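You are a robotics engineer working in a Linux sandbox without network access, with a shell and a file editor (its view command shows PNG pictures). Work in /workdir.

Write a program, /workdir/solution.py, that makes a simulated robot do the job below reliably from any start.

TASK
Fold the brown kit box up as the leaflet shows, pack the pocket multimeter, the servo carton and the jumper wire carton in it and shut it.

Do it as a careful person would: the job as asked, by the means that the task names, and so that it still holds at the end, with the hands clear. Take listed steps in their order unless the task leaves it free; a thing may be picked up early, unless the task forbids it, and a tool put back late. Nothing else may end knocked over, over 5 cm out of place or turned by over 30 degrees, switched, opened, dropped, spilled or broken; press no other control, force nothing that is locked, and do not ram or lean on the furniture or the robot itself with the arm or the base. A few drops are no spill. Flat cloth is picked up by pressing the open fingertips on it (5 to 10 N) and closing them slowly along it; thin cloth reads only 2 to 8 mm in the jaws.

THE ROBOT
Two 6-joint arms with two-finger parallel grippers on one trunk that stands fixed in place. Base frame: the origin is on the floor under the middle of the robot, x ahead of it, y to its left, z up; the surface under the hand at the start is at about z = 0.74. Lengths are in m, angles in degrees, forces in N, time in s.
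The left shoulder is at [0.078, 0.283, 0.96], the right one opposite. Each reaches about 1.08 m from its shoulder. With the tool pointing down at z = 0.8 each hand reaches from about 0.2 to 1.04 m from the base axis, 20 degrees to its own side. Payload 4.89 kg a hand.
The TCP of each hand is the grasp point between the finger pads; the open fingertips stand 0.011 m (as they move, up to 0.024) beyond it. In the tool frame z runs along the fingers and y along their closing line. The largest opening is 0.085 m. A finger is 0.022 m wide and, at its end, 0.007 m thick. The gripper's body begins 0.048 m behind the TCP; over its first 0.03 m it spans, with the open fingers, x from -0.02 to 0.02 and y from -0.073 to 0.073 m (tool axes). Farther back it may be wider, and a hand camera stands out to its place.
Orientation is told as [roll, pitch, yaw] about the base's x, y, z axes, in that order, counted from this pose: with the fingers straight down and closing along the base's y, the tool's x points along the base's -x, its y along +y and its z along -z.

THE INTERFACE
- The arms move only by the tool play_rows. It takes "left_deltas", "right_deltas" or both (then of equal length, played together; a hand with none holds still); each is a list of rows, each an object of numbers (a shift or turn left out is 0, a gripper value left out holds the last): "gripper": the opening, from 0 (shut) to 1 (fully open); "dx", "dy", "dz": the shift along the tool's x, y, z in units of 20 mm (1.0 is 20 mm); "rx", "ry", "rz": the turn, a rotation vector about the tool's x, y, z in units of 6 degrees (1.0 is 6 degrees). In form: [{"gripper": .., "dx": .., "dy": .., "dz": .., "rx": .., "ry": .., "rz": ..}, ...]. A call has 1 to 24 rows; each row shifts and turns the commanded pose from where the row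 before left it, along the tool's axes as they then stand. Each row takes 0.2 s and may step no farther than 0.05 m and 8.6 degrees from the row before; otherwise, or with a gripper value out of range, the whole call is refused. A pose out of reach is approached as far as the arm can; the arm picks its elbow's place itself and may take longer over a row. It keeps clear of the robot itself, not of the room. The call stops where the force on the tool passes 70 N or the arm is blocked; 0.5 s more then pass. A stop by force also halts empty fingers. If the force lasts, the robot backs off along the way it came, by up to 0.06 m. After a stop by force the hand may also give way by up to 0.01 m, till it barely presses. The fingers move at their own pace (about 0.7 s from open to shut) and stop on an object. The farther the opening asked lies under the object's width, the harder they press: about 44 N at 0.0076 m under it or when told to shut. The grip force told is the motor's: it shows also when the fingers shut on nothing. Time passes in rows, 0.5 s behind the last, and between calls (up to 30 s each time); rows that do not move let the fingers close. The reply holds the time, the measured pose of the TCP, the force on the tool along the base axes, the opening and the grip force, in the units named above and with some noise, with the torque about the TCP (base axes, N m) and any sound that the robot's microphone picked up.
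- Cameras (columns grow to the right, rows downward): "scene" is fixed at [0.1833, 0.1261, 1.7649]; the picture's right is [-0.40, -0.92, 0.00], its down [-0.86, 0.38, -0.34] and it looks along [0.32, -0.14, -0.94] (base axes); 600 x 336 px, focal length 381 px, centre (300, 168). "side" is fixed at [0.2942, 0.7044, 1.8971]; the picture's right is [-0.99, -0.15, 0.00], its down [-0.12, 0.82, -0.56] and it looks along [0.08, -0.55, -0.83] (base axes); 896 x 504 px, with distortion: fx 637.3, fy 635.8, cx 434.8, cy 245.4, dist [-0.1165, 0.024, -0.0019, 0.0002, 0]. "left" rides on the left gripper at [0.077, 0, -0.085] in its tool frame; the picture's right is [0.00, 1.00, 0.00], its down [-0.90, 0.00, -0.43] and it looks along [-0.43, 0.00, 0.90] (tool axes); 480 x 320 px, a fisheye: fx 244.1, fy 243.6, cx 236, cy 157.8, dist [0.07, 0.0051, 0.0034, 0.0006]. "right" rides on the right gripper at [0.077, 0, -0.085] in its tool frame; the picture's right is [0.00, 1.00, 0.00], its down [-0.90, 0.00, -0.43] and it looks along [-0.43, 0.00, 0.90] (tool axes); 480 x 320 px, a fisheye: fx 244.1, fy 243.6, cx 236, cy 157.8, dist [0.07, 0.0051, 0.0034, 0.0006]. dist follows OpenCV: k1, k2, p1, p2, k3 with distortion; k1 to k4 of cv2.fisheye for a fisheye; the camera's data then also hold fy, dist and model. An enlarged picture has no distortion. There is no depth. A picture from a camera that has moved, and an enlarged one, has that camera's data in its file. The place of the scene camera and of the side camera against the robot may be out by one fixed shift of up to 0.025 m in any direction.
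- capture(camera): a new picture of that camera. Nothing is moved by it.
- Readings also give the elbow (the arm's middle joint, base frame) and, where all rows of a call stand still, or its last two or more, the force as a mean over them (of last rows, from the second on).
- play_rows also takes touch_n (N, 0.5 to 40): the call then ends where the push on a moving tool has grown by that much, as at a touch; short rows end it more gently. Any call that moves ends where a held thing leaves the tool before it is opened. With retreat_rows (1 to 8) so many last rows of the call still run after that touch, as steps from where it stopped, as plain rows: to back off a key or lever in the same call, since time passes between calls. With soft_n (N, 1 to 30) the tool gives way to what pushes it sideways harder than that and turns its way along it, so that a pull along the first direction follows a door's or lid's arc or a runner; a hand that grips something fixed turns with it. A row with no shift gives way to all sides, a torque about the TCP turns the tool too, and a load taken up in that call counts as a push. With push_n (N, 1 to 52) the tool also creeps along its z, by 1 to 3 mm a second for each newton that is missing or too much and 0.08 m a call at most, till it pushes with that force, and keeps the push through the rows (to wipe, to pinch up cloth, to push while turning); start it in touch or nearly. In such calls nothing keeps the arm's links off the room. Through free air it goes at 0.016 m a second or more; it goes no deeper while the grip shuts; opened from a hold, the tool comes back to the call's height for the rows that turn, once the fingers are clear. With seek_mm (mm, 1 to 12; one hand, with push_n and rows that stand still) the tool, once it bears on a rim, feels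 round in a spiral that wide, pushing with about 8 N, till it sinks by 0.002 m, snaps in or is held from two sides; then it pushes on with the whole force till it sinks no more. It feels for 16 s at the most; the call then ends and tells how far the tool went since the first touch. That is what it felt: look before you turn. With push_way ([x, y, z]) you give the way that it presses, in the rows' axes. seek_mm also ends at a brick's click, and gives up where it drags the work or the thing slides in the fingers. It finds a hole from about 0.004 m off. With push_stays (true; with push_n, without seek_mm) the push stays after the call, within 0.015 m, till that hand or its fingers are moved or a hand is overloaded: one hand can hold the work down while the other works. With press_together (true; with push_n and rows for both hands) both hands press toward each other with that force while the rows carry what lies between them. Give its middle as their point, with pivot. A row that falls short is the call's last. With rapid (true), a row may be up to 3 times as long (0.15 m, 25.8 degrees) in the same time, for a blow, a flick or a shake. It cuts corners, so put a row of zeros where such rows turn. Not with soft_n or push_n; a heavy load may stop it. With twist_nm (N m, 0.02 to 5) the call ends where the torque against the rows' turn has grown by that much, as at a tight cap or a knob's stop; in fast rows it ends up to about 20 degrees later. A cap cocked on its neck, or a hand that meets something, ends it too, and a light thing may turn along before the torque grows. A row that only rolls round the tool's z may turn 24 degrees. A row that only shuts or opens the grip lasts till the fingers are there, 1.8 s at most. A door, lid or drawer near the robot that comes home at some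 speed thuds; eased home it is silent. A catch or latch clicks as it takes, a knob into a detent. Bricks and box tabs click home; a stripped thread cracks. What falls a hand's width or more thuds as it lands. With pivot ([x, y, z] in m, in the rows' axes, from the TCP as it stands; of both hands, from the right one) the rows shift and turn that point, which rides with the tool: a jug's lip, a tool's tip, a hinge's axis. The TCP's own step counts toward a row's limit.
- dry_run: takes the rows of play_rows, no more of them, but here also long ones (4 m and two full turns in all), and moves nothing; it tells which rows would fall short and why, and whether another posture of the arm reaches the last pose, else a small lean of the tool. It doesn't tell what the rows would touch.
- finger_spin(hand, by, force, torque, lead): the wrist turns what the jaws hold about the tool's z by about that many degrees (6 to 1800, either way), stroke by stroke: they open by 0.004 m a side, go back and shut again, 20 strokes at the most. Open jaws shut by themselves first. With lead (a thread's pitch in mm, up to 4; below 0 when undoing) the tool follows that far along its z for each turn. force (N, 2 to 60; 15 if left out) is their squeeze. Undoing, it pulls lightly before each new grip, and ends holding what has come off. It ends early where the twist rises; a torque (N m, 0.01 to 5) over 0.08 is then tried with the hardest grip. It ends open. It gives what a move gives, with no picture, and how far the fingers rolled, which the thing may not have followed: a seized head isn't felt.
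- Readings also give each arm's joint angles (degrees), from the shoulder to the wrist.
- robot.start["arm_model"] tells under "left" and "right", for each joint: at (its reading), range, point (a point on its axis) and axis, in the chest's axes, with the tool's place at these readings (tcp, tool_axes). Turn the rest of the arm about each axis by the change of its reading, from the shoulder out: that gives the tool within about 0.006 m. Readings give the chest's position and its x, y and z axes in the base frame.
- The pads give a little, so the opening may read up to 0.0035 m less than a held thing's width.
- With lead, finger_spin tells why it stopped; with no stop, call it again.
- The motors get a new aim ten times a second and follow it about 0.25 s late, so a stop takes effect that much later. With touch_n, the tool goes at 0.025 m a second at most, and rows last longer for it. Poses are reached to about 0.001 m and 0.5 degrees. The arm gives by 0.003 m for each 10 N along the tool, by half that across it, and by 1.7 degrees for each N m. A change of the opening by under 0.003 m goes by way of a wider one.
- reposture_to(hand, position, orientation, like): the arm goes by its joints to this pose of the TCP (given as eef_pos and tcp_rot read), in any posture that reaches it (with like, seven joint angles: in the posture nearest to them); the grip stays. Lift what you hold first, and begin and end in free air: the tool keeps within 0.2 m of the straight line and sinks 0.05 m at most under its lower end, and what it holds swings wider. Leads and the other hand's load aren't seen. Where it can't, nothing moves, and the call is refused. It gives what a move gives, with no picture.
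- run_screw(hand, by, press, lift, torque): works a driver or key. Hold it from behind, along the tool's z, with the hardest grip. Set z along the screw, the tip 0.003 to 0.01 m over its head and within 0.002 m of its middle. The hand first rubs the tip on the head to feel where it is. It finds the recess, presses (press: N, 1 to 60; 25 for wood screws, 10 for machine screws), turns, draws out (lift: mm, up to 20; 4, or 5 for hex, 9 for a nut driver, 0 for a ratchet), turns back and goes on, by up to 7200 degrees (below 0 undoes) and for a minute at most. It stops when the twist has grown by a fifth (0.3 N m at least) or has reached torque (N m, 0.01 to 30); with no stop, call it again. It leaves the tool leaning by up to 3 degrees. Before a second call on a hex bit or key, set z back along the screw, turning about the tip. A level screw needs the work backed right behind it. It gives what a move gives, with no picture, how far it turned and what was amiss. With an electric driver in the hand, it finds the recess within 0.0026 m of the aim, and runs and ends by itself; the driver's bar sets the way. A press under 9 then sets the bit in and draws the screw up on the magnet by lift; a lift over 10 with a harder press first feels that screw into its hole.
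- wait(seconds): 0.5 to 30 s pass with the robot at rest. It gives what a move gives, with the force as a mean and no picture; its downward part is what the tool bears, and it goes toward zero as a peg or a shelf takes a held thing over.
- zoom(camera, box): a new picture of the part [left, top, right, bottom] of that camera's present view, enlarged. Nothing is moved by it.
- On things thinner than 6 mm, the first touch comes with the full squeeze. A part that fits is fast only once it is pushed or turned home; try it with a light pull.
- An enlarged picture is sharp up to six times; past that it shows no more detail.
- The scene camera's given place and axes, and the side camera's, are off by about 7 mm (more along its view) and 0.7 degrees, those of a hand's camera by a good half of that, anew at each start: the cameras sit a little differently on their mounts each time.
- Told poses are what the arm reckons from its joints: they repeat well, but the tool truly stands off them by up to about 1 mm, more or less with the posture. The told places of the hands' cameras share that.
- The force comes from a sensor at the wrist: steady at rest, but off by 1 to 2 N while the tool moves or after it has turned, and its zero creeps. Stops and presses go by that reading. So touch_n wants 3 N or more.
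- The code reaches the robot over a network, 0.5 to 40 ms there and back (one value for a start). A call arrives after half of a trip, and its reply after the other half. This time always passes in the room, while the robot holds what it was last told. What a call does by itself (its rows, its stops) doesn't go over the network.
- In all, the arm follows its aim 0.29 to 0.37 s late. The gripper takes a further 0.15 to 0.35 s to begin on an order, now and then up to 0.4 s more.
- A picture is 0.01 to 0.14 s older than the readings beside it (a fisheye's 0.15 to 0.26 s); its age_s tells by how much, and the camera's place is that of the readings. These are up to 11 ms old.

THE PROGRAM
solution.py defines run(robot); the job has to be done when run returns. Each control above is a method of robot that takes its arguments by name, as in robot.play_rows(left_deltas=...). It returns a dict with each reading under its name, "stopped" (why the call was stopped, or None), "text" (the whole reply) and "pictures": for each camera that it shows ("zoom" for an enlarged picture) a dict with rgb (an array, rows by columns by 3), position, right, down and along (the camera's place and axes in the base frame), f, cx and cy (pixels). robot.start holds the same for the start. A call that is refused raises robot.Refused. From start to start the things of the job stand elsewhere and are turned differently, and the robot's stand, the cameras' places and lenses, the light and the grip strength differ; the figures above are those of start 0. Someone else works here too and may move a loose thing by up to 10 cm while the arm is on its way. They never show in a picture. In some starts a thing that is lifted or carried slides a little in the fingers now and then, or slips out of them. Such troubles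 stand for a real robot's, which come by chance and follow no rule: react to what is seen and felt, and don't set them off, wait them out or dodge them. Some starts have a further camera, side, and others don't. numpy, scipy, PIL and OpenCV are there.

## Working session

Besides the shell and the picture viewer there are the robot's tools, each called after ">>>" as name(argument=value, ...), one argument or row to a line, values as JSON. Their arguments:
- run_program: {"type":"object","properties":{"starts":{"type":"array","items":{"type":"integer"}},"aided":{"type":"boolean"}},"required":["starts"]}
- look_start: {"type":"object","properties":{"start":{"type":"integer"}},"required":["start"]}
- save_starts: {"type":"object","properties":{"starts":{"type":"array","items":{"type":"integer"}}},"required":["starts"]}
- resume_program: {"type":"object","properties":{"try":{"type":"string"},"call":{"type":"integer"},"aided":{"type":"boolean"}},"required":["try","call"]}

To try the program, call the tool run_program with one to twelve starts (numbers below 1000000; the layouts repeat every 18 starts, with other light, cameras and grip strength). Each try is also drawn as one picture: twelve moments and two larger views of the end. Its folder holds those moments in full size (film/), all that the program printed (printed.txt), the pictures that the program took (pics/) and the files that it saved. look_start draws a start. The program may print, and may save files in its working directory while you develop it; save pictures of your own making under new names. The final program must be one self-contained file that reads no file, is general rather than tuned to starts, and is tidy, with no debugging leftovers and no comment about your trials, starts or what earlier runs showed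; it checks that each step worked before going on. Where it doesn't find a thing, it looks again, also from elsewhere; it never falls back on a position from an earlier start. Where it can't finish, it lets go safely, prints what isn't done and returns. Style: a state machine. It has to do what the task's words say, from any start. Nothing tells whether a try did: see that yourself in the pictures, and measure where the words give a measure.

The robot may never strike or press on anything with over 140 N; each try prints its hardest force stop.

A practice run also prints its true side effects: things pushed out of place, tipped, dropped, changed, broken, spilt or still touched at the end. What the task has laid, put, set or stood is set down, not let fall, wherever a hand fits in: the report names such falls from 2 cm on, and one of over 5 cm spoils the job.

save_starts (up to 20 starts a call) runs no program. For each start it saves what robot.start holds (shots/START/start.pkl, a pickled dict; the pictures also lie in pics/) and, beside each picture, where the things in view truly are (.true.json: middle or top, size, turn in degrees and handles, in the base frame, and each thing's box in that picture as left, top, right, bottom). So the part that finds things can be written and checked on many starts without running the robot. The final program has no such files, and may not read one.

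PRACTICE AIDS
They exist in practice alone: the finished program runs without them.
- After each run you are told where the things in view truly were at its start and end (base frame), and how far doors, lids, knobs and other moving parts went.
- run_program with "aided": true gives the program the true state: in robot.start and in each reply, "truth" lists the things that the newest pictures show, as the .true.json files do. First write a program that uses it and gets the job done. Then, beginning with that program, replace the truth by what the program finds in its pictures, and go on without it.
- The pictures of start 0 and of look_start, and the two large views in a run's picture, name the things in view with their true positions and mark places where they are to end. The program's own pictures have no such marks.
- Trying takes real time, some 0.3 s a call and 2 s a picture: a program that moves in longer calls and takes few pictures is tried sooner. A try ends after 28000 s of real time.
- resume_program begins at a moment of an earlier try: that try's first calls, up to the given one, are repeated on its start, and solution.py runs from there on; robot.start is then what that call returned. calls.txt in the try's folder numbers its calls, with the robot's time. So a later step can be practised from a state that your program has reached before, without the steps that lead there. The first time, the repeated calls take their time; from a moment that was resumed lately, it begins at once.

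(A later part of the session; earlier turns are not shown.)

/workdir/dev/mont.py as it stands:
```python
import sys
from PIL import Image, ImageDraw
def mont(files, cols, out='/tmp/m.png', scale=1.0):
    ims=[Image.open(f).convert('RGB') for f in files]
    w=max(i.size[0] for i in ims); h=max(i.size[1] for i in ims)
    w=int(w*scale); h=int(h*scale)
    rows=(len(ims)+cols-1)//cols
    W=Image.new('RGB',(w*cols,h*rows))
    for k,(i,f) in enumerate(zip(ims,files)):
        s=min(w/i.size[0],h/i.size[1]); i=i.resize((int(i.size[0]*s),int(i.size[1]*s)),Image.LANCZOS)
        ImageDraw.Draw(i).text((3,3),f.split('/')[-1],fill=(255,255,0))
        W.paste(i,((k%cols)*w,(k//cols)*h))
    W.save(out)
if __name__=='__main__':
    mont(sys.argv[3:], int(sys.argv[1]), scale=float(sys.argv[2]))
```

>>> run_program(
  starts=[101,102,103,104,105,106,107,108,109,110],
)

```text
start 101: the program ran to its end; ended at 601 s after 296 calls; force stops 0; side effects: none; picture: runs/058_start101/film.png
truly, at the start (base frame, m): brown kit box middle [0.472, -0.124, 0.741], turned 177.0 degrees; pocket multimeter middle [0.374, 0.138, 0.748], turned 147.0 degrees; brown kit box inside top [0.471, -0.126, 0.743], turned 177.0 degrees; servo carton middle [0.528, 0.122, 0.75], turned 112.0 degrees; jumper wire carton middle [0.658, 0.142, 0.748], turned 7.0 degrees; box leaflet middle [0.77, -0.169, 0.873], turned -86.0 degrees; yellow patch plug middle [0.5, 0.278, 0.746], turned -90.0 degrees; brown kit box left back ear middle [0.591, -0.236, 0.741], turned to 0.0 degrees (shut 90.0, open 0.0); yellow patch plug middle [0.5, 0.368, 0.746], turned -90.0 degrees; brown kit box left side middle [0.597, -0.131, 0.741], turned to 0.0 degrees (shut 90.0, open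 0.0); brown kit box left lid wing middle [0.575, -0.34, 0.741], turned to 0.0 degrees (shut 90.0, open 0.0); blue patch plug middle [0.5, 0.423, 0.746], turned -90.0 degrees; yellow patch lead middle [0.399, 0.323, 0.743]; brown kit box back wall middle [0.466, -0.23, 0.741], turned to -0.0 degrees (shut 90.0, open 0.0); brown kit box inner wall middle [0.48, 0.036, 0.741], turned to -0.0 degrees (shut 90.0, open 0.0); brown kit box lid middle [0.46, -0.33, 0.741], turned to 0.0 degrees (shut 90.0, open 0.0)
truly, at the end (base frame, m): brown kit box middle [0.475, -0.046, 0.741], turned 180.0 degrees; pocket multimeter middle [0.431, -0.07, 0.751], turned 180.0 degrees; brown kit box inside top [0.475, -0.048, 0.743], turned 180.0 degrees; servo carton middle [0.512, -0.01, 0.753], turned 0.0 degrees; jumper wire carton middle [0.516, -0.077, 0.751], turned 0.0 degrees; brown kit box wall top middle [0.476, 0.033, 0.79], turned to 90.4 degrees (shut 90.0, open 0.0); brown kit box right front ear middle [0.403, 0.033, 0.766], turned to 89.6 degrees (shut 90.0, open 0.0); brown kit box lid middle [0.475, -0.053, 0.789], turned to 92.9 degrees (shut 90.0, open 0.0); brown kit box right lid wing middle [0.379, -0.049, 0.771], turned to 93.5 degrees (shut 90.0, open 0.0); brown kit box lid flap middle [0.476, 0.025, 0.769], turned to 85.4 degrees (shut 90.0, open 0.0); brown kit box right side middle [0.373, -0.045, 0.766], turned to 89.3 degrees (shut 90.0, open 0.0); brown kit box inner wall middle [0.476, 0.029, 0.766], turned to 90.1 degrees (shut 90.0, open 0.0); brown kit box front wall middle [0.476, 0.036, 0.766], turned to 89.4 degrees (shut 90.0, open 0.0); brown kit box right back ear middle [0.4, -0.124, 0.766], turned to 89.4 degrees (shut 90.0, open 0.0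); brown kit box left front ear middle [0.548, 0.032, 0.766], turned to 89.6 degrees (shut 90.0, open 0.0); brown kit box back wall middle [0.475, -0.129, 0.766], turned to 87.4 degrees (shut 90.0, open 0.0)
truly, parts that move: brown kit box left back ear turns from 90 (shut) to 0 (open) degrees: 0 at the start, -44.6 to 167.2 on the way, 89.4 at the end; brown kit box left side turns from 90 (shut) to 0 (open) degrees: 0 at the start, 0 to 150.7 on the way, 89.8 at the end; brown kit box left lid wing turns from 90 (shut) to 0 (open) degrees: 0 at the start, 0 to 158.2 on the way, 93.4 at the end; brown kit box back wall turns from 90 (shut) to 0 (open) degrees: -0 at the start, -1.3 to 90.5 on the way, 87.4 at the end; brown kit box inner wall turns from 90 (shut) to 0 (open) degrees: -0 at the start, -0 to 108.3 on the way, 90.1 at the end; brown kit box lid turns from 90 (shut) to 0 (open) degrees: 0 at the start, -1.9 to 92.9 on the way, 92.9 at the end; brown kit box left front ear turns from 90 (shut) to 0 (open) degrees: -0 at the start, -44.7 to 166.8 on the way, 89.6 at the end; brown kit box right back ear turns from 90 (shut) to 0 (open) degrees: 0 at the start, -58.1 to 171.5 on the way, 89.4 at the end
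The box is folded, packed and shut.

start 102: the program ran to its end; ended at 680 s after 324 calls; force stops 0; side effects: none; picture: runs/058_start102/film.png
truly, at the start (base frame, m): brown kit box middle [0.407, -0.177, 0.741], turned 156.0 degrees; pocket multimeter middle [0.524, 0.15, 0.748], turned -77.0 degrees; brown kit box inside top [0.406, -0.178, 0.743], turned 156.0 degrees; servo carton middle [0.34, 0.07, 0.75], turned 100.0 degrees; jumper wire carton middle [0.542, 0.041, 0.748], turned 3.0 degrees; box leaflet middle [0.717, -0.174, 0.873], turned -92.0 degrees; yellow patch plug middle [0.45, 0.228, 0.746], turned -90.0 degrees; yellow patch plug middle [0.45, 0.318, 0.746], turned -90.0 degrees; brown kit box inner wall middle [0.472, -0.03, 0.741], turned to -0.0 degrees (shut 90.0, open 0.0); brown kit box left side middle [0.521, -0.228, 0.741], turned to 0.0 degrees (shut 90.0, open 0.0); yellow patch lead middle [0.349, 0.273, 0.743]; blue patch plug middle [0.45, 0.373, 0.746], turned -90.0 degrees; brown kit box wall top middle [0.461, -0.055, 0.741], turned to -0.0 degrees (shut 90.0, open 0.0); brown kit box left back ear middle [0.478, -0.324, 0.741], turned to 0.0 degrees (shut 90.0, open 0.0); brown kit box left front ear middle [0.565, -0.13, 0.741], turned to -0.0 degrees (shut 90.0, open 0.0); brown kit box front wall middle [0.45, -0.08, 0.741], turned to -0.0 degrees (shut 90.0, open 0.0)
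truly, at the end (base frame, m): brown kit box middle [0.43, -0.11, 0.741], turned 179.0 degrees; pocket multimeter middle [0.385, -0.134, 0.751], turned 180.0 degrees; brown kit box inside top [0.43, -0.112, 0.743], turned 179.0 degrees; servo carton middle [0.467, -0.074, 0.753], turned -1.0 degrees; jumper wire carton middle [0.47, -0.143, 0.751], turned -1.0 degrees; brown kit box wall top middle [0.431, -0.032, 0.79], turned to 88.5 degrees (shut 90.0, open 0.0); brown kit box right front ear middle [0.359, -0.031, 0.766], turned to 89.6 degrees (shut 90.0, open 0.0); brown kit box lid middle [0.43, -0.118, 0.789], turned to 92.7 degrees (shut 90.0, open 0.0); brown kit box right lid wing middle [0.334, -0.113, 0.771], turned to 93.7 degrees (shut 90.0, open 0.0); brown kit box lid flap middle [0.431, -0.04, 0.769], turned to 86.2 degrees (shut 90.0, open 0.0); brown kit box right side middle [0.329, -0.109, 0.766], turned to 89.9 degrees (shut 90.0, open 0.0); brown kit box inner wall middle [0.431, -0.035, 0.766], turned to 91.4 degrees (shut 90.0, open 0.0); brown kit box front wall middle [0.431, -0.029, 0.766], turned to 89.4 degrees (shut 90.0, open 0.0); brown kit box right back ear middle [0.355, -0.188, 0.766], turned to 89.4 degrees (shut 90.0, open 0.0); brown kit box left front ear middle [0.503, -0.033, 0.766], turned to 89.6 degrees (shut 90.0, open 0.0); brown kit box back wall middle [0.429, -0.193, 0.766], turned to 87.4 degrees (shut 90.0, open 0.0)
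truly, parts that move: brown kit box inner wall turns from 90 (shut) to 0 (open) degrees: -0 at the start, -0 to 109.1 on the way, 91.4 at the end; brown kit box left side turns from 90 (shut) to 0 (open) degrees: 0 at the start, 0 to 151 on the way, 89.8 at the end; brown kit box wall top turns from 90 (shut) to 0 (open) degrees: -0 at the start, -0.1 to 98.1 on the way, 88.5 at the end; brown kit box left back ear turns from 90 (shut) to 0 (open) degrees: 0 at the start, -45.6 to 169.2 on the way, 89.4 at the end; brown kit box left front ear turns from 90 (shut) to 0 (open) degrees: -0 at the start, -45.6 to 166.3 on the way, 89.6 at the end; brown kit box front wall turns from 90 (shut) to 0 (open) degrees: -0 at the start, -0.1 to 90.5 on the way, 89.4 at the end; brown kit box back wall turns from 90 (shut) to 0 (open) degrees: -0 at the start, -0.7 to 90.5 on the way, 87.4 at the end; brown kit box lid turns from 90 (shut) to 0 (open) degrees: -0 at the start, -1.8 to 92.8 on the way, 92.7 at the end
pick: the servo carton is no longer under the hand
The box is folded, packed and shut.

start 103: the program ran to its end; ended at 615 s after 307 calls; force stops 0; side effects: none; picture: runs/058_start103/film.png
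truly, at the start (base frame, m): brown kit box middle [0.51, -0.166, 0.741], turned 170.0 degrees; pocket multimeter middle [0.378, 0.19, 0.748], turned -130.0 degrees; brown kit box inside top [0.51, -0.167, 0.743], turned 170.0 degrees; servo carton middle [0.505, 0.122, 0.75], turned 179.0 degrees; jumper wire carton middle [0.723, 0.144, 0.748], turned -111.0 degrees; box leaflet middle [0.781, -0.162, 0.873], turned -93.0 degrees; brown kit box left side middle [0.634, -0.188, 0.741], turned to 0.0 degrees (shut 90.0, open 0.0); brown kit box left back ear middle [0.614, -0.292, 0.741], turned to 0.0 degrees (shut 90.0, open 0.0); brown kit box left front ear middle [0.653, -0.082, 0.741], turned to -0.0 degrees (shut 90.0, open 0.0); brown kit box left lid wing middle [0.586, -0.392, 0.741], turned to 0.0 degrees (shut 90.0, open 0.0); brown kit box back wall middle [0.491, -0.27, 0.741], turned to -0.0 degrees (shut 90.0, open 0.0); yellow patch plug middle [0.5, 0.278, 0.746], turned -90.0 degrees; yellow patch plug middle [0.5, 0.368, 0.746], turned -90.0 degrees; brown kit box front wall middle [0.529, -0.061, 0.741], turned to -0.0 degrees (shut 90.0, open 0.0); brown kit box lid middle [0.473, -0.368, 0.741], turned to 0.0 degrees (shut 90.0, open 0.0); brown kit box wall top middle [0.534, -0.035, 0.741], turned to -0.0 degrees (shut 90.0, open 0.0)
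truly, at the end (base frame, m): brown kit box middle [0.488, -0.03, 0.741], turned 180.0 degrees; pocket multimeter middle [0.444, -0.053, 0.751], turned 180.0 degrees; brown kit box inside top [0.488, -0.032, 0.743], turned 180.0 degrees; servo carton middle [0.524, 0.005, 0.753], turned 180.0 degrees; jumper wire carton middle [0.528, -0.061, 0.751], turned 0.0 degrees; brown kit box wall top middle [0.488, 0.048, 0.789], turned to 90.7 degrees (shut 90.0, open 0.0); brown kit box right front ear middle [0.416, 0.048, 0.766], turned to 89.6 degrees (shut 90.0, open 0.0); brown kit box lid middle [0.488, -0.037, 0.789], turned to 92.8 degrees (shut 90.0, open 0.0); brown kit box right lid wing middle [0.393, -0.034, 0.771], turned to 93.7 degrees (shut 90.0, open 0.0); brown kit box lid flap middle [0.488, 0.04, 0.769], turned to 85.4 degrees (shut 90.0, open 0.0); brown kit box right side middle [0.387, -0.03, 0.766], turned to 89.3 degrees (shut 90.0, open 0.0); brown kit box inner wall middle [0.488, 0.045, 0.766], turned to 89.8 degrees (shut 90.0, open 0.0); brown kit box front wall middle [0.488, 0.051, 0.766], turned to 89.4 degrees (shut 90.0, open 0.0); brown kit box right back ear middle [0.414, -0.109, 0.766], turned to 89.4 degrees (shut 90.0, open 0.0); brown kit box left front ear middle [0.561, 0.048, 0.766], turned to 89.6 degrees (shut 90.0, open 0.0); brown kit box back wall middle [0.488, -0.113, 0.766], turned to 87.4 degrees (shut 90.0, open 0.0)
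truly, parts that move: brown kit box left side turns from 90 (shut) to 0 (open) degrees: 0 at the start, 0 to 152.1 on the way, 89.9 at the end; brown kit box left back ear turns from 90 (shut) to 0 (open) degrees: 0 at the start, -49.8 to 168.3 on the way, 89.4 at the end; brown kit box left front ear turns from 90 (shut) to 0 (open) degrees: -0 at the start, -49.8 to 165.8 on the way, 89.6 at the end; brown kit box left lid wing turns from 90 (shut) to 0 (open) degrees: 0 at the start, 0 to 160.3 on the way, 94.7 at the end; brown kit box back wall turns from 90 (shut) to 0 (open) degrees: -0 at the start, -1.1 to 90.5 on the way, 87.4 at the end; brown kit box front wall turns from 90 (shut) to 0 (open) degrees: -0 at the start, -0.1 to 90.5 on the way, 89.4 at the end; brown kit box lid turns from 90 (shut) to 0 (open) degrees: 0 at the start, -1.8 to 92.8 on the way, 92.8 at the end; brown kit box wall top turns from 90 (shut) to 0 (open) degrees: -0 at the start, -0.1 to 98.2 on the way, 90.7 at the end
The box is folded, packed and shut.

start 104: the program ran to its end; ended at 615 s after 304 calls; force stops 0; side effects: none; picture: runs/058_start104/film.png
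truly, at the start (base frame, m): brown kit box middle [0.347, -0.115, 0.741], turned 178.0 degrees; pocket multimeter middle [0.289, 0.16, 0.748], turned 20.0 degrees; brown kit box inside top [0.347, -0.117, 0.743], turned 178.0 degrees; servo carton middle [0.466, 0.079, 0.75], turned -32.0 degrees; jumper wire carton middle [0.449, 0.172, 0.748], turned 17.0 degrees; wiring chart middle [0.697, 0.485, 0.915], turned -90.0 degrees; box leaflet middle [0.658, -0.251, 0.873], turned -95.0 degrees; brown kit box left back ear middle [0.468, -0.225, 0.741], turned to 0.0 degrees (shut 90.0, open 0.0); brown kit box left lid wing middle [0.454, -0.329, 0.741], turned to 0.0 degrees (shut 90.0, open 0.0); brown kit box left side middle [0.472, -0.12, 0.741], turned to 0.0 degrees (shut 90.0, open 0.0); brown kit box back wall middle [0.343, -0.221, 0.741], turned to -0.0 degrees (shut 90.0, open 0.0); brown kit box lid middle [0.339, -0.321, 0.741], turned to 0.0 degrees (shut 90.0, open 0.0); blue patch plug middle [0.4, 0.373, 0.746], turned -90.0 degrees; yellow patch plug middle [0.4, 0.318, 0.746], turned -90.0 degrees; brown kit box left front ear middle [0.476, -0.013, 0.742], turned to 0.0 degrees (shut 90.0, open 0.0); blue patch plug middle [0.4, 0.463, 0.746], turned -90.0 degrees
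truly, at the end (base frame, m): brown kit box middle [0.367, -0.037, 0.741], turned 180.0 degrees; pocket multimeter middle [0.323, -0.06, 0.751], turned 0.0 degrees; brown kit box inside top [0.367, -0.038, 0.743], turned 180.0 degrees; servo carton middle [0.407, -0.002, 0.753], turned 0.0 degrees; jumper wire carton middle [0.407, -0.067, 0.751], turned 0.0 degrees; brown kit box wall top middle [0.367, 0.042, 0.79], turned to 90.0 degrees (shut 90.0, open 0.0); brown kit box right front ear middle [0.294, 0.042, 0.766], turned to 89.6 degrees (shut 90.0, open 0.0); brown kit box lid middle [0.367, -0.044, 0.789], turned to 92.8 degrees (shut 90.0, open 0.0); brown kit box right lid wing middle [0.271, -0.041, 0.771], turned to 94.7 degrees (shut 90.0, open 0.0); brown kit box lid flap middle [0.367, 0.034, 0.769], turned to 85.4 degrees (shut 90.0, open 0.0); brown kit box right side middle [0.265, -0.037, 0.766], turned to 89.3 degrees (shut 90.0, open 0.0); brown kit box inner wall middle [0.367, 0.039, 0.766], turned to 90.5 degrees (shut 90.0, open 0.0); brown kit box front wall middle [0.367, 0.045, 0.766], turned to 89.5 degrees (shut 90.0, open 0.0); brown kit box right back ear middle [0.292, -0.115, 0.766], turned to 89.4 degrees (shut 90.0, open 0.0); brown kit box left front ear middle [0.44, 0.042, 0.766], turned to 89.6 degrees (shut 90.0, open 0.0); brown kit box back wall middle [0.367, -0.119, 0.766], turned to 87.4 degrees (shut 90.0, open 0.0)
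truly, parts that move: brown kit box left back ear turns from 90 (shut) to 0 (open) degrees: 0 at the start, -52.8 to 172 on the way, 89.4 at the end; brown kit box left lid wing turns from 90 (shut) to 0 (open) degrees: 0 at the start, 0 to 160.2 on the way, 94.7 at the end; brown kit box left side turns from 90 (shut) to 0 (open) degrees: 0 at the start, 0 to 153 on the way, 89.3 at the end; brown kit box back wall turns from 90 (shut) to 0 (open) degrees: -0 at the start, -0.6 to 90.5 on the way, 87.4 at the end; brown kit box lid turns from 90 (shut) to 0 (open) degrees: 0 at the start, -1.8 to 92.8 on the way, 92.8 at the end; brown kit box left front ear turns from 90 (shut) to 0 (open) degrees: 0 at the start, -52.9 to 167.8 on the way, 89.6 at the end; brown kit box inner wall turns from 90 (shut) to 0 (open) degrees: -0 at the start, -0 to 108.7 on the way, 90.5 at the end; brown kit box wall top turns from 90 (shut) to 0 (open) degrees: -0 at the start, -0.1 to 98.5 on the way, 90 at the end
The box is folded, packed and shut.

start 105: the program ran to its end; ended at 623 s after 300 calls; force stops 0; side effects: none; picture: runs/058_start105/film.png
truly, at the start (base frame, m): brown kit box middle [0.492, -0.223, 0.741], turned -179.0 degrees; pocket multimeter middle [0.377, 0.08, 0.748], turned -177.0 degrees; brown kit box inside top [0.492, -0.225, 0.743], turned -179.0 degrees; servo carton middle [0.453, 0.068, 0.75], turned 74.0 degrees; jumper wire carton middle [0.639, 0.026, 0.748], turned 166.0 degrees; wiring chart middle [0.797, 0.435, 0.915], turned -90.0 degrees; brown kit box left back ear middle [0.619, -0.325, 0.741], turned to 0.0 degrees (shut 90.0, open 0.0); brown kit box left lid wing middle [0.611, -0.43, 0.741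], turned to 0.0 degrees (shut 90.0, open 0.0); brown kit box back wall middle [0.494, -0.329, 0.741], turned to -0.0 degrees (shut 90.0, open 0.0); box leaflet middle [0.8, -0.245, 0.873], turned -91.0 degrees; brown kit box left side middle [0.617, -0.22, 0.741], turned to 0.0 degrees (shut 90.0, open 0.0); brown kit box lid middle [0.496, -0.429, 0.741], turned to 0.0 degrees (shut 90.0, open 0.0); yellow patch plug middle [0.5, 0.268, 0.746], turned -90.0 degrees; blue patch plug middle [0.5, 0.323, 0.746], turned -90.0 degrees; yellow patch plug middle [0.5, 0.178, 0.746], turned -90.0 degrees; brown kit box lid flap middle [0.498, -0.525, 0.741], turned to 0.0 degrees (shut 90.0, open 0.0)
truly, at the end (base frame, m): brown kit box middle [0.488, -0.097, 0.741], turned 180.0 degrees; pocket multimeter middle [0.442, -0.119, 0.751], turned 180.0 degrees; brown kit box inside top [0.488, -0.099, 0.743], turned 180.0 degrees; servo carton middle [0.523, -0.062, 0.753], turned 0.0 degrees; jumper wire carton middle [0.527, -0.128, 0.751], turned 180.0 degrees; brown kit box wall top middle [0.488, -0.019, 0.79], turned to 90.0 degrees (shut 90.0, open 0.0); brown kit box right front ear middle [0.416, -0.019, 0.766], turned to 89.6 degrees (shut 90.0, open 0.0); brown kit box lid middle [0.488, -0.104, 0.789], turned to 92.8 degrees (shut 90.0, open 0.0); brown kit box right lid wing middle [0.392, -0.101, 0.771], turned to 93.7 degrees (shut 90.0, open 0.0); brown kit box lid flap middle [0.488, -0.027, 0.769], turned to 85.4 degrees (shut 90.0, open 0.0); brown kit box right side middle [0.386, -0.097, 0.766], turned to 89.2 degrees (shut 90.0, open 0.0); brown kit box inner wall middle [0.488, -0.022, 0.766], turned to 90.5 degrees (shut 90.0, open 0.0); brown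 kit box front wall middle [0.489, -0.016, 0.766], turned to 89.4 degrees (shut 90.0, open 0.0); brown kit box right back ear middle [0.413, -0.175, 0.766], turned to 89.4 degrees (shut 90.0, open 0.0); brown kit box left front ear middle [0.561, -0.019, 0.766], turned to 89.6 degrees (shut 90.0, open 0.0); brown kit box back wall middle [0.488, -0.18, 0.766], turned to 87.4 degrees (shut 90.0, open 0.0)
truly, parts that move: brown kit box left back ear turns from 90 (shut) to 0 (open) degrees: 0 at the start, -54 to 166.5 on the way, 89.4 at the end; brown kit box left lid wing turns from 90 (shut) to 0 (open) degrees: 0 at the start, 0 to 159 on the way, 93.8 at the end; brown kit box back wall turns from 90 (shut) to 0 (open) degrees: -0 at the start, -1.3 to 90.5 on the way, 87.4 at the end; brown kit box left side turns from 90 (shut) to 0 (open) degrees: 0 at the start, 0 to 153.3 on the way, 89.8 at the end; brown kit box lid turns from 90 (shut) to 0 (open) degrees: 0 at the start, -1.7 to 92.8 on the way, 92.8 at the end; brown kit box lid flap turns from 90 (shut) to 0 (open) degrees: 0 at the start, 0 to 111.8 on the way, 85.4 at the end; brown kit box right side turns from 90 (shut) to 0 (open) degrees: 0 at the start, 0 to 152.8 on the way, 89.2 at the end; brown kit box right back ear turns from 90 (shut) to 0 (open) degrees: 0 at the start, -52.5 to 171.7 on the way, 89.4 at the end
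The box is folded, packed and shut.

start 106: the program ran to its end; ended at 610 s after 300 calls; force stops 0; side effects: none; picture: runs/058_start106/film.png
truly, at the start (base frame, m): brown kit box middle [0.413, -0.193, 0.741], turned 169.0 degrees; pocket multimeter middle [0.412, 0.141, 0.748], turned -180.0 degrees; brown kit box inside top [0.412, -0.195, 0.743], turned 169.0 degrees; servo carton middle [0.428, 0.055, 0.75], turned -173.0 degrees; jumper wire carton middle [0.535, 0.124, 0.748], turned -118.0 degrees; wiring chart middle [0.747, 0.485, 0.915], turned -90.0 degrees; box leaflet middle [0.72, -0.101, 0.873], turned -92.0 degrees; brown kit box left side middle [0.536, -0.218, 0.741], turned to 0.0 degrees (shut 90.0, open 0.0); brown kit box left back ear middle [0.515, -0.321, 0.741], turned to 0.0 degrees (shut 90.0, open 0.0); brown kit box left front ear middle [0.557, -0.113, 0.741], turned to -0.0 degrees (shut 90.0, open 0.0); brown kit box left lid wing middle [0.484, -0.421, 0.741], turned to 0.0 degrees (shut 90.0, open 0.0); yellow patch plug middle [0.45, 0.228, 0.746], turned -90.0 degrees; yellow patch plug middle [0.45, 0.318, 0.746], turned -90.0 degrees; brown kit box back wall middle [0.392, -0.297, 0.741], turned to -0.0 degrees (shut 90.0, open 0.0); blue patch plug middle [0.45, 0.373, 0.746], turned -90.0 degrees; brown kit box front wall middle [0.433, -0.09, 0.741], turned to -0.0 degrees (shut 90.0, open 0.0)
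truly, at the end (base frame, m): brown kit box middle [0.426, -0.06, 0.741], turned 180.0 degrees; pocket multimeter middle [0.382, -0.084, 0.751], turned -180.0 degrees; brown kit box inside top [0.426, -0.062, 0.743], turned 180.0 degrees; servo carton middle [0.462, -0.027, 0.753], turned 180.0 degrees; jumper wire carton middle [0.467, -0.09, 0.751], turned 0.0 degrees; brown kit box wall top middle [0.427, 0.018, 0.79], turned to 89.7 degrees (shut 90.0, open 0.0); brown kit box right front ear middle [0.354, 0.018, 0.766], turned to 89.6 degrees (shut 90.0, open 0.0); brown kit box lid middle [0.426, -0.067, 0.789], turned to 92.8 degrees (shut 90.0, open 0.0); brown kit box right lid wing middle [0.331, -0.064, 0.771], turned to 93.7 degrees (shut 90.0, open 0.0); brown kit box lid flap middle [0.427, 0.01, 0.769], turned to 85.4 degrees (shut 90.0, open 0.0); brown kit box right side middle [0.325, -0.06, 0.766], turned to 89.3 degrees (shut 90.0, open 0.0); brown kit box inner wall middle [0.427, 0.015, 0.766], turned to 90.8 degrees (shut 90.0, open 0.0); brown kit box front wall middle [0.427, 0.022, 0.766], turned to 89.4 degrees (shut 90.0, open 0.0); brown kit box right back ear middle [0.352, -0.139, 0.766], turned to 89.4 degrees (shut 90.0, open 0.0); brown kit box left front ear middle [0.499, 0.018, 0.766], turned to 89.6 degrees (shut 90.0, open 0.0); brown kit box back wall middle [0.426, -0.143, 0.766], turned to 87.4 degrees (shut 90.0, open 0.0)
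truly, parts that move: brown kit box left side turns from 90 (shut) to 0 (open) degrees: 0 at the start, 0 to 153.5 on the way, 90 at the end; brown kit box left back ear turns from 90 (shut) to 0 (open) degrees: 0 at the start, -54.7 to 167.5 on the way, 89.4 at the end; brown kit box left front ear turns from 90 (shut) to 0 (open) degrees: -0 at the start, -54.7 to 166 on the way, 89.6 at the end; brown kit box left lid wing turns from 90 (shut) to 0 (open) degrees: 0 at the start, 0 to 159.1 on the way, 94 at the end; brown kit box back wall turns from 90 (shut) to 0 (open) degrees: -0 at the start, -0.6 to 90.5 on the way, 87.4 at the end; brown kit box front wall turns from 90 (shut) to 0 (open) degrees: -0 at the start, -0.1 to 90.6 on the way, 89.4 at the end; brown kit box right back ear turns from 90 (shut) to 0 (open) degrees: 0 at the start, -50 to 172 on the way, 89.4 at the end; brown kit box right side turns from 90 (shut) to 0 (open) degrees: 0 at the start, 0 to 152.1 on the way, 89.3 at the end
The box is folded, packed and shut.

start 107: the program ran to its end; ended at 622 s after 301 calls; force stops 0; side effects: none; picture: runs/058_start107/film.png
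truly, at the start (base frame, m): brown kit box middle [0.456, -0.155, 0.741], turned 175.0 degrees; pocket multimeter middle [0.342, 0.15, 0.748], turned -134.0 degrees; brown kit box inside top [0.455, -0.156, 0.743], turned 175.0 degrees; servo carton middle [0.476, 0.164, 0.75], turned 120.0 degrees; jumper wire carton middle [0.598, 0.186, 0.748], turned -172.0 degrees; box leaflet middle [0.744, -0.091, 0.873], turned -89.0 degrees; brown kit box left side middle [0.581, -0.166, 0.741], turned to 0.0 degrees (shut 90.0, open 0.0); brown kit box left back ear middle [0.571, -0.271, 0.741], turned to 0.0 degrees (shut 90.0, open 0.0); yellow patch plug middle [0.45, 0.278, 0.746], turned -90.0 degrees; brown kit box back wall middle [0.446, -0.26, 0.741], turned to -0.0 degrees (shut 90.0, open 0.0); brown kit box left front ear middle [0.591, -0.059, 0.741], turned to -0.0 degrees (shut 90.0, open 0.0); brown kit box left lid wing middle [0.551, -0.374, 0.741], turned to 0.0 degrees (shut 90.0, open 0.0); yellow patch plug middle [0.45, 0.368, 0.746], turned -90.0 degrees; brown kit box lid middle [0.436, -0.36, 0.741], turned to 0.0 degrees (shut 90.0, open 0.0); brown kit box front wall middle [0.466, -0.049, 0.741], turned to -0.0 degrees (shut 90.0, open 0.0); yellow patch lead middle [0.349, 0.323, 0.743]
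truly, at the end (base frame, m): brown kit box middle [0.462, -0.031, 0.741], turned -180.0 degrees; pocket multimeter middle [0.418, -0.055, 0.751], turned 180.0 degrees; brown kit box inside top [0.462, -0.033, 0.743], turned -180.0 degrees; servo carton middle [0.499, 0.004, 0.753], turned 0.0 degrees; jumper wire carton middle [0.502, -0.062, 0.751], turned -180.0 degrees; brown kit box wall top middle [0.462, 0.047, 0.79], turned to 89.2 degrees (shut 90.0, open 0.0); brown kit box right front ear middle [0.39, 0.047, 0.766], turned to 89.6 degrees (shut 90.0, open 0.0); brown kit box lid middle [0.462, -0.038, 0.789], turned to 92.7 degrees (shut 90.0, open 0.0); brown kit box right lid wing middle [0.366, -0.035, 0.771], turned to 93.6 degrees (shut 90.0, open 0.0); brown kit box lid flap middle [0.462, 0.039, 0.77], turned to 86.3 degrees (shut 90.0, open 0.0); brown kit box right side middle [0.361, -0.031, 0.766], turned to 89.3 degrees (shut 90.0, open 0.0); brown kit box inner wall middle [0.462, 0.044, 0.766], turned to 90.5 degrees (shut 90.0, open 0.0); brown kit box front wall middle [0.462, 0.051, 0.766], turned to 89.4 degrees (shut 90.0, open 0.0); brown kit box left front ear middle [0.534, 0.047, 0.766], turned to 89.6 degrees (shut 90.0, open 0.0); brown kit box back wall middle [0.462, -0.114, 0.766], turned to 87.4 degrees (shut 90.0, open 0.0); brown kit box left lid wing middle [0.558, -0.035, 0.771], turned to 94.0 degrees (shut 90.0, open 0.0)
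truly, parts that move: brown kit box left side turns from 90 (shut) to 0 (open) degrees: 0 at the start, 0 to 153 on the way, 89.9 at the end; brown kit box left back ear turns from 90 (shut) to 0 (open) degrees: 0 at the start, -52.6 to 170.8 on the way, 89.4 at the end; brown kit box back wall turns from 90 (shut) to 0 (open) degrees: -0 at the start, -0.7 to 90.5 on the way, 87.4 at the end; brown kit box left front ear turns from 90 (shut) to 0 (open) degrees: -0 at the start, -52.7 to 166.9 on the way, 89.6 at the end; brown kit box left lid wing turns from 90 (shut) to 0 (open) degrees: 0 at the start, 0 to 159 on the way, 94 at the end; brown kit box lid turns from 90 (shut) to 0 (open) degrees: 0 at the start, -1.8 to 92.7 on the way, 92.7 at the end; brown kit box front wall turns from 90 (shut) to 0 (open) degrees: -0 at the start, -0.1 to 90.5 on the way, 89.4 at the end; brown kit box right back ear turns from 90 (shut) to 0 (open) degrees: 0 at the start, -58.1 to 172 on the way, 89.4 at the end
The box is folded, packed and shut.

start 108: the program ran to its end; ended at 616 s after 301 calls; force stops 0; side effects: none; picture: runs/058_start108/film.png
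truly, at the start (base frame, m): brown kit box middle [0.416, -0.117, 0.741], turned 162.0 degrees; pocket multimeter middle [0.303, 0.266, 0.748], turned -105.0 degrees; brown kit box inside top [0.416, -0.118, 0.743], turned 162.0 degrees; servo carton middle [0.414, 0.177, 0.75], turned 75.0 degrees; jumper wire carton middle [0.548, 0.143, 0.748], turned -132.0 degrees; box leaflet middle [0.729, -0.027, 0.873], turned -87.0 degrees; brown kit box left side middle [0.536, -0.154, 0.741], turned to 0.0 degrees (shut 90.0, open 0.0); brown kit box left front ear middle [0.568, -0.052, 0.741], turned to -0.0 degrees (shut 90.0, open 0.0); brown kit box left back ear middle [0.504, -0.255, 0.741], turned to 0.0 degrees (shut 90.0, open 0.0); brown kit box front wall middle [0.448, -0.016, 0.741], turned to -0.0 degrees (shut 90.0, open 0.0); brown kit box wall top middle [0.456, 0.01, 0.741], turned to -0.0 degrees (shut 90.0, open 0.0); brown kit box inner wall middle [0.464, 0.036, 0.741], turned to 0.0 degrees (shut 90.0, open 0.0); brown kit box back wall middle [0.384, -0.217, 0.741], turned to -0.0 degrees (shut 90.0, open 0.0); brown kit box left lid wing middle [0.463, -0.351, 0.741], turned to 0.0 degrees (shut 90.0, open 0.0); wiring chart middle [0.747, 0.585, 0.915], turned -90.0 degrees; yellow patch plug middle [0.45, 0.328, 0.746], turned -90.0 degrees
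truly, at the end (base frame, m): brown kit box middle [0.443, -0.029, 0.741], turned -180.0 degrees; pocket multimeter middle [0.399, -0.053, 0.751], turned -180.0 degrees; brown kit box inside top [0.443, -0.03, 0.743], turned -180.0 degrees; servo carton middle [0.483, 0.005, 0.753], turned 0.0 degrees; jumper wire carton middle [0.483, -0.059, 0.751], turned 0.0 degrees; brown kit box wall top middle [0.442, 0.05, 0.79], turned to 90.2 degrees (shut 90.0, open 0.0); brown kit box right front ear middle [0.37, 0.049, 0.766], turned to 89.6 degrees (shut 90.0, open 0.0); brown kit box lid middle [0.443, -0.036, 0.789], turned to 92.7 degrees (shut 90.0, open 0.0); brown kit box right lid wing middle [0.347, -0.033, 0.771], turned to 93.9 degrees (shut 90.0, open 0.0); brown kit box lid flap middle [0.442, 0.042, 0.77], turned to 85.6 degrees (shut 90.0, open 0.0); brown kit box right side middle [0.341, -0.029, 0.766], turned to 89.3 degrees (shut 90.0, open 0.0); brown kit box inner wall middle [0.442, 0.047, 0.766], turned to 90.3 degrees (shut 90.0, open 0.0); brown kit box front wall middle [0.442, 0.053, 0.766], turned to 89.4 degrees (shut 90.0, open 0.0); brown kit box right back ear middle [0.368, -0.107, 0.766], turned to 89.4 degrees (shut 90.0, open 0.0); brown kit box left front ear middle [0.515, 0.05, 0.766], turned to 89.6 degrees (shut 90.0, open 0.0); brown kit box back wall middle [0.443, -0.111, 0.766], turned to 87.4 degrees (shut 90.0, open 0.0)
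truly, parts that move: brown kit box left side turns from 90 (shut) to 0 (open) degrees: 0 at the start, 0 to 151.5 on the way, 89.9 at the end; brown kit box left front ear turns from 90 (shut) to 0 (open) degrees: -0 at the start, -47.4 to 166.1 on the way, 89.6 at the end; brown kit box left back ear turns from 90 (shut) to 0 (open) degrees: 0 at the start, -47.4 to 167.9 on the way, 89.4 at the end; brown kit box front wall turns from 90 (shut) to 0 (open) degrees: -0 at the start, -0.1 to 91.2 on the way, 89.4 at the end; brown kit box wall top turns from 90 (shut) to 0 (open) degrees: -0 at the start, -0.1 to 98.5 on the way, 90.2 at the end; brown kit box inner wall turns from 90 (shut) to 0 (open) degrees: 0 at the start, 0 to 108.7 on the way, 90.3 at the end; brown kit box back wall turns from 90 (shut) to 0 (open) degrees: -0 at the start, -1 to 90.5 on the way, 87.4 at the end; brown kit box left lid wing turns from 90 (shut) to 0 (open) degrees: 0 at the start, 0 to 160 on the way, 94.5 at the end
The box is folded, packed and shut.

start 109: the program ran to its end; ended at 595 s after 301 calls; force stops 0; side effects: none; picture: runs/058_start109/film.png
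truly, at the start (base frame, m): brown kit box middle [0.419, -0.158, 0.741], turned -179.0 degrees; pocket multimeter middle [0.335, 0.196, 0.748], turned -55.0 degrees; brown kit box inside top [0.419, -0.159, 0.743], turned -179.0 degrees; servo carton middle [0.467, 0.133, 0.75], turned -90.0 degrees; jumper wire carton middle [0.609, 0.196, 0.748], turned -159.0 degrees; box leaflet middle [0.718, -0.078, 0.873], turned -96.0 degrees; yellow patch plug middle [0.45, 0.278, 0.746], turned -90.0 degrees; brown kit box left side middle [0.545, -0.155, 0.741], turned to 0.0 degrees (shut 90.0, open 0.0); brown kit box left back ear middle [0.547, -0.26, 0.741], turned to 0.0 degrees (shut 90.0, open 0.0); yellow patch plug middle [0.45, 0.368, 0.746], turned -90.0 degrees; brown kit box left front ear middle [0.542, -0.048, 0.741], turned to -0.0 degrees (shut 90.0, open 0.0); brown kit box left lid wing middle [0.539, -0.365, 0.741], turned to 0.0 degrees (shut 90.0, open 0.0); yellow patch lead middle [0.349, 0.323, 0.743]; brown kit box inner wall middle [0.416, 0.002, 0.741], turned to -0.0 degrees (shut 90.0, open 0.0); blue patch plug middle [0.45, 0.423, 0.746], turned -90.0 degrees; brown kit box back wall middle [0.421, -0.263, 0.741], turned to -0.0 degrees (shut 90.0, open 0.0)
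truly, at the end (base frame, m): brown kit box middle [0.419, -0.03, 0.741], turned 180.0 degrees; brown kit box inside top [0.419, -0.032, 0.743], turned 180.0 degrees; servo carton middle [0.455, 0.004, 0.753], turned 180.0 degrees; jumper wire carton middle [0.461, -0.061, 0.751], turned 180.0 degrees; brown kit box wall top middle [0.419, 0.049, 0.789], turned to 92.5 degrees (shut 90.0, open 0.0); brown kit box right front ear middle [0.347, 0.049, 0.766], turned to 89.6 degrees (shut 90.0, open 0.0); brown kit box lid middle [0.419, -0.037, 0.789], turned to 92.9 degrees (shut 90.0, open 0.0); brown kit box right lid wing middle [0.323, -0.034, 0.771], turned to 93.4 degrees (shut 90.0, open 0.0); brown kit box right side middle [0.317, -0.03, 0.766], turned to 89.6 degrees (shut 90.0, open 0.0); brown kit box lid flap middle [0.419, 0.041, 0.769], turned to 85.3 degrees (shut 90.0, open 0.0); brown kit box inner wall middle [0.419, 0.045, 0.766], turned to 88.0 degrees (shut 90.0, open 0.0); brown kit box front wall middle [0.419, 0.052, 0.766], turned to 89.5 degrees (shut 90.0, open 0.0); brown kit box right back ear middle [0.344, -0.108, 0.766], turned to 89.4 degrees (shut 90.0, open 0.0); brown kit box left front ear middle [0.492, 0.048, 0.766], turned to 89.6 degrees (shut 90.0, open 0.0); brown kit box back wall middle [0.419, -0.113, 0.766], turned to 87.4 degrees (shut 90.0, open 0.0); brown kit box left lid wing middle [0.515, -0.034, 0.771], turned to 94.4 degrees (shut 90.0, open 0.0)
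truly, parts that move: brown kit box left side turns from 90 (shut) to 0 (open) degrees: 0 at the start, 0 to 155 on the way, 89.9 at the end; brown kit box left back ear turns from 90 (shut) to 0 (open) degrees: 0 at the start, -59.9 to 170.1 on the way, 89.4 at the end; brown kit box left front ear turns from 90 (shut) to 0 (open) degrees: -0 at the start, -59.9 to 166.7 on the way, 89.6 at the end; brown kit box left lid wing turns from 90 (shut) to 0 (open) degrees: 0 at the start, 0 to 160.2 on the way, 94.4 at the end; brown kit box inner wall turns from 90 (shut) to 0 (open) degrees: -0 at the start, -0 to 108.9 on the way, 88 at the end; brown kit box back wall turns from 90 (shut) to 0 (open) degrees: -0 at the start, -1.2 to 90.5 on the way, 87.4 at the end; brown kit box right back ear turns from 90 (shut) to 0 (open) degrees: 0 at the start, -54.6 to 168.1 on the way, 89.4 at the end; brown kit box lid turns from 90 (shut) to 0 (open) degrees: 0 at the start, -1.8 to 92.9 on the way, 92.9 at the end
The box is folded, packed and shut.

start 110: the program ran to its end; ended at 618 s after 311 calls; force stops 0; side effects: none; picture: runs/058_start110/film.png
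truly, at the start (base frame, m): brown kit box middle [0.382, -0.068, 0.741], turned -161.0 degrees; pocket multimeter middle [0.287, 0.152, 0.748], turned 160.0 degrees; brown kit box inside top [0.383, -0.07, 0.743], turned -161.0 degrees; servo carton middle [0.41, 0.188, 0.75], turned -165.0 degrees; jumper wire carton middle [0.512, 0.15, 0.748], turned 125.0 degrees; box leaflet middle [0.695, -0.09, 0.873], turned -90.0 degrees; yellow patch plug middle [0.4, 0.328, 0.746], turned -90.0 degrees; yellow patch plug middle [0.4, 0.418, 0.746], turned -90.0 degrees; brown kit box left lid wing middle [0.56, -0.228, 0.741], turned to 0.0 degrees (shut 90.0, open 0.0); blue patch plug middle [0.4, 0.473, 0.746], turned -90.0 degrees; wiring chart middle [0.697, 0.585, 0.915], turned -90.0 degrees; brown kit box left back ear middle [0.535, -0.126, 0.741], turned to 0.0 degrees (shut 90.0, open 0.0); yellow patch lead middle [0.299, 0.373, 0.743]; blue patch plug middle [0.4, 0.563, 0.746], turned -90.0 degrees; brown kit box left front ear middle [0.466, 0.075, 0.741], turned to -0.0 degrees (shut 90.0, open 0.0); brown kit box lid flap middle [0.482, -0.354, 0.741], turned to 0.0 degrees (shut 90.0, open 0.0)
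truly, at the end (base frame, m): brown kit box middle [0.413, -0.031, 0.741], turned 180.0 degrees; pocket multimeter middle [0.368, -0.055, 0.751], turned 180.0 degrees; brown kit box inside top [0.413, -0.033, 0.743], turned 180.0 degrees; servo carton middle [0.449, 0.004, 0.753], turned 180.0 degrees; jumper wire carton middle [0.452, -0.064, 0.751], turned 179.0 degrees; brown kit box wall top middle [0.414, 0.047, 0.789], turned to 91.8 degrees (shut 90.0, open 0.0); brown kit box right front ear middle [0.341, 0.047, 0.766], turned to 89.6 degrees (shut 90.0, open 0.0); brown kit box lid middle [0.413, -0.039, 0.789], turned to 92.9 degrees (shut 90.0, open 0.0); brown kit box right lid wing middle [0.317, -0.035, 0.771], turned to 92.5 degrees (shut 90.0, open 0.0); brown kit box lid flap middle [0.414, 0.039, 0.769], turned to 85.3 degrees (shut 90.0, open 0.0); brown kit box right side middle [0.312, -0.031, 0.766], turned to 89.9 degrees (shut 90.0, open 0.0); brown kit box inner wall middle [0.414, 0.044, 0.766], turned to 88.8 degrees (shut 90.0, open 0.0); brown kit box front wall middle [0.414, 0.05, 0.766], turned to 89.5 degrees (shut 90.0, open 0.0); brown kit box right back ear middle [0.338, -0.11, 0.766], turned to 89.4 degrees (shut 90.0, open 0.0); brown kit box left front ear middle [0.486, 0.046, 0.766], turned to 89.6 degrees (shut 90.0, open 0.0); brown kit box back wall middle [0.413, -0.114, 0.766], turned to 87.4 degrees (shut 90.0, open 0.0)
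truly, parts that move: brown kit box left lid wing turns from 90 (shut) to 0 (open) degrees: 0 at the start, 0 to 159.8 on the way, 94.2 at the end; brown kit box left back ear turns from 90 (shut) to 0 (open) degrees: 0 at the start, -50.3 to 169.7 on the way, 89.4 at the end; brown kit box left front ear turns from 90 (shut) to 0 (open) degrees: -0 at the start, -50.4 to 166.5 on the way, 89.6 at the end; brown kit box lid flap turns from 90 (shut) to 0 (open) degrees: 0 at the start, 0 to 111.3 on the way, 85.3 at the end; brown kit box lid turns from 90 (shut) to 0 (open) degrees: 0 at the start, -1.8 to 92.9 on the way, 92.9 at the end; brown kit box right lid wing turns from 90 (shut) to 0 (open) degrees: 0 at the start, 0 to 156.8 on the way, 92.5 at the end; brown kit box back wall turns from 90 (shut) to 0 (open) degrees: -0 at the start, -0.9 to 90.6 on the way, 87.4 at the end; brown kit box inner wall turns from 90 (shut) to 0 (open) degrees: 0 at the start, 0 to 108.6 on the way, 88.8 at the end
pick: the servo carton is no longer under the hand
The box is folded, packed and shut.
```

View /workdir/runs/058_start109/film.png

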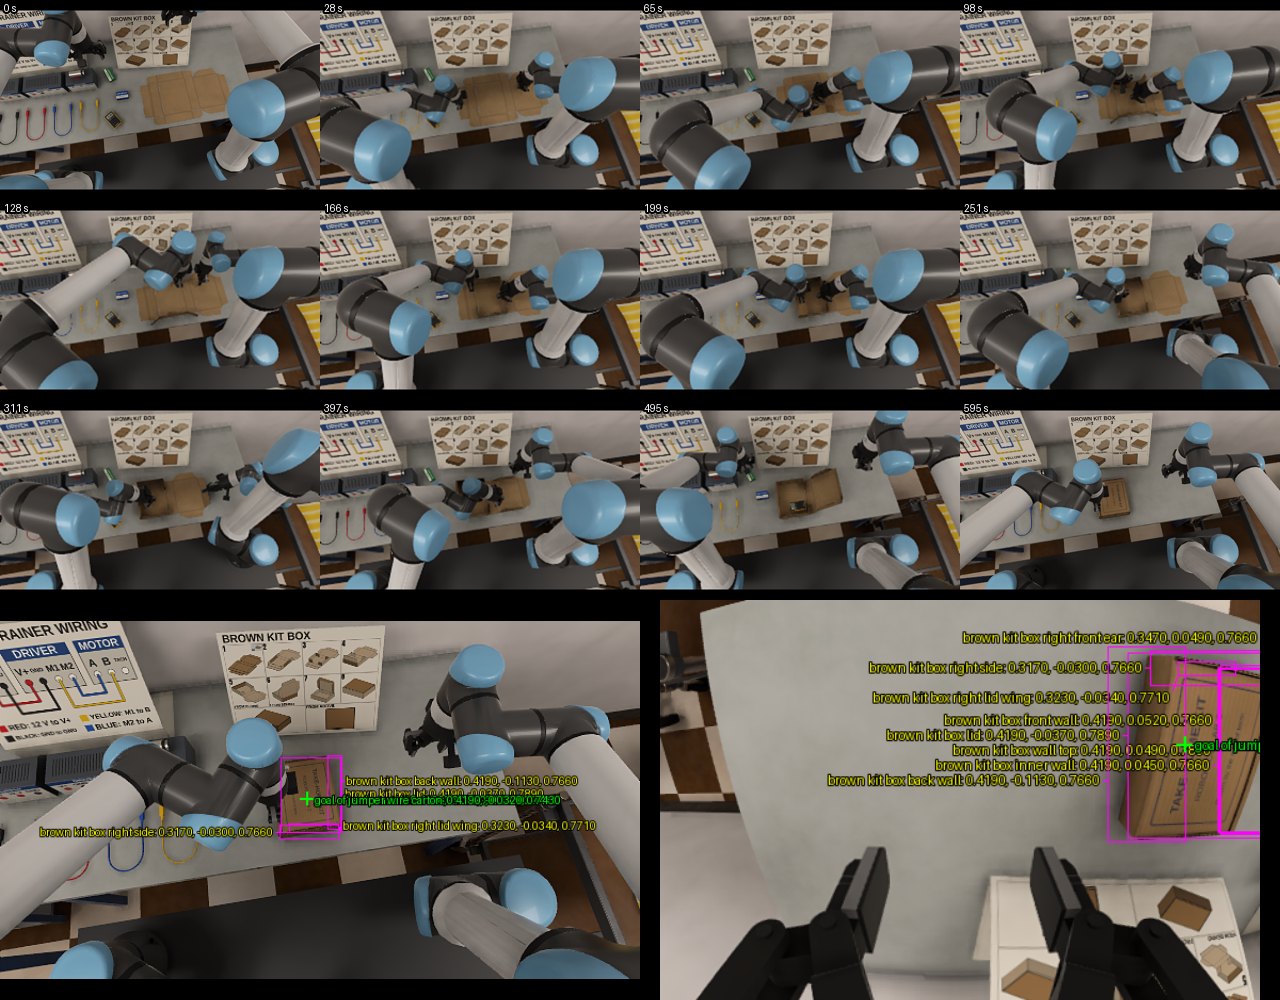

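```bash
cd /workdir; cp solution.py dev/final_v1.py; ls runs/058_start109 runs/058_start109/pics | head -70; cat runs/058_start109/printed.txt
```

```text
runs/058_start109:
calls.txt
film
film.png
pics
printed.txt
solution.py

runs/058_start109/pics:
000_left.json
000_left.png
000_right.json
000_right.png
000_scene.json
000_scene.png
000_side.json
000_side.png
004_left.json
004_left.png
005_right.json
005_right.png
009_left.json
009_left.png
010_right.json
010_right.png
014_left.json
014_left.png
015_right.json
015_right.png
024_left.json
024_left.png
030_left.json
030_left.png
044_left.json
044_left.png
058_left.json
058_left.png
064_left.json
064_left.png
071_left.json
071_left.png
077_left.json
077_left.png
084_left.json
084_left.png
090_left.json
090_left.png
097_left.json
097_left.png
105_left.json
105_left.png
118_left.json
118_left.png
140_left.json
140_left.png
150_left.json
150_left.png
156_right.json
156_right.png
185_right.json
185_right.png
193_left.json
193_left.png
204_left.json
204_left.png
211_right.json
211_right.png
223_right.json
223_right.png
233_right.json
The box is folded, packed and shut.
```

```bash
cd /workdir/runs/058_start109/pics; F=$(ls *_left.png | tail -5); R=$(ls *_right.png | tail -1); echo $F $R; python3 /workdir/dev/mont.py 3 0.9 $F $R
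```

```text
304_left.png 307_left.png 314_left.png 321_left.png 343_left.png 325_right.png
```

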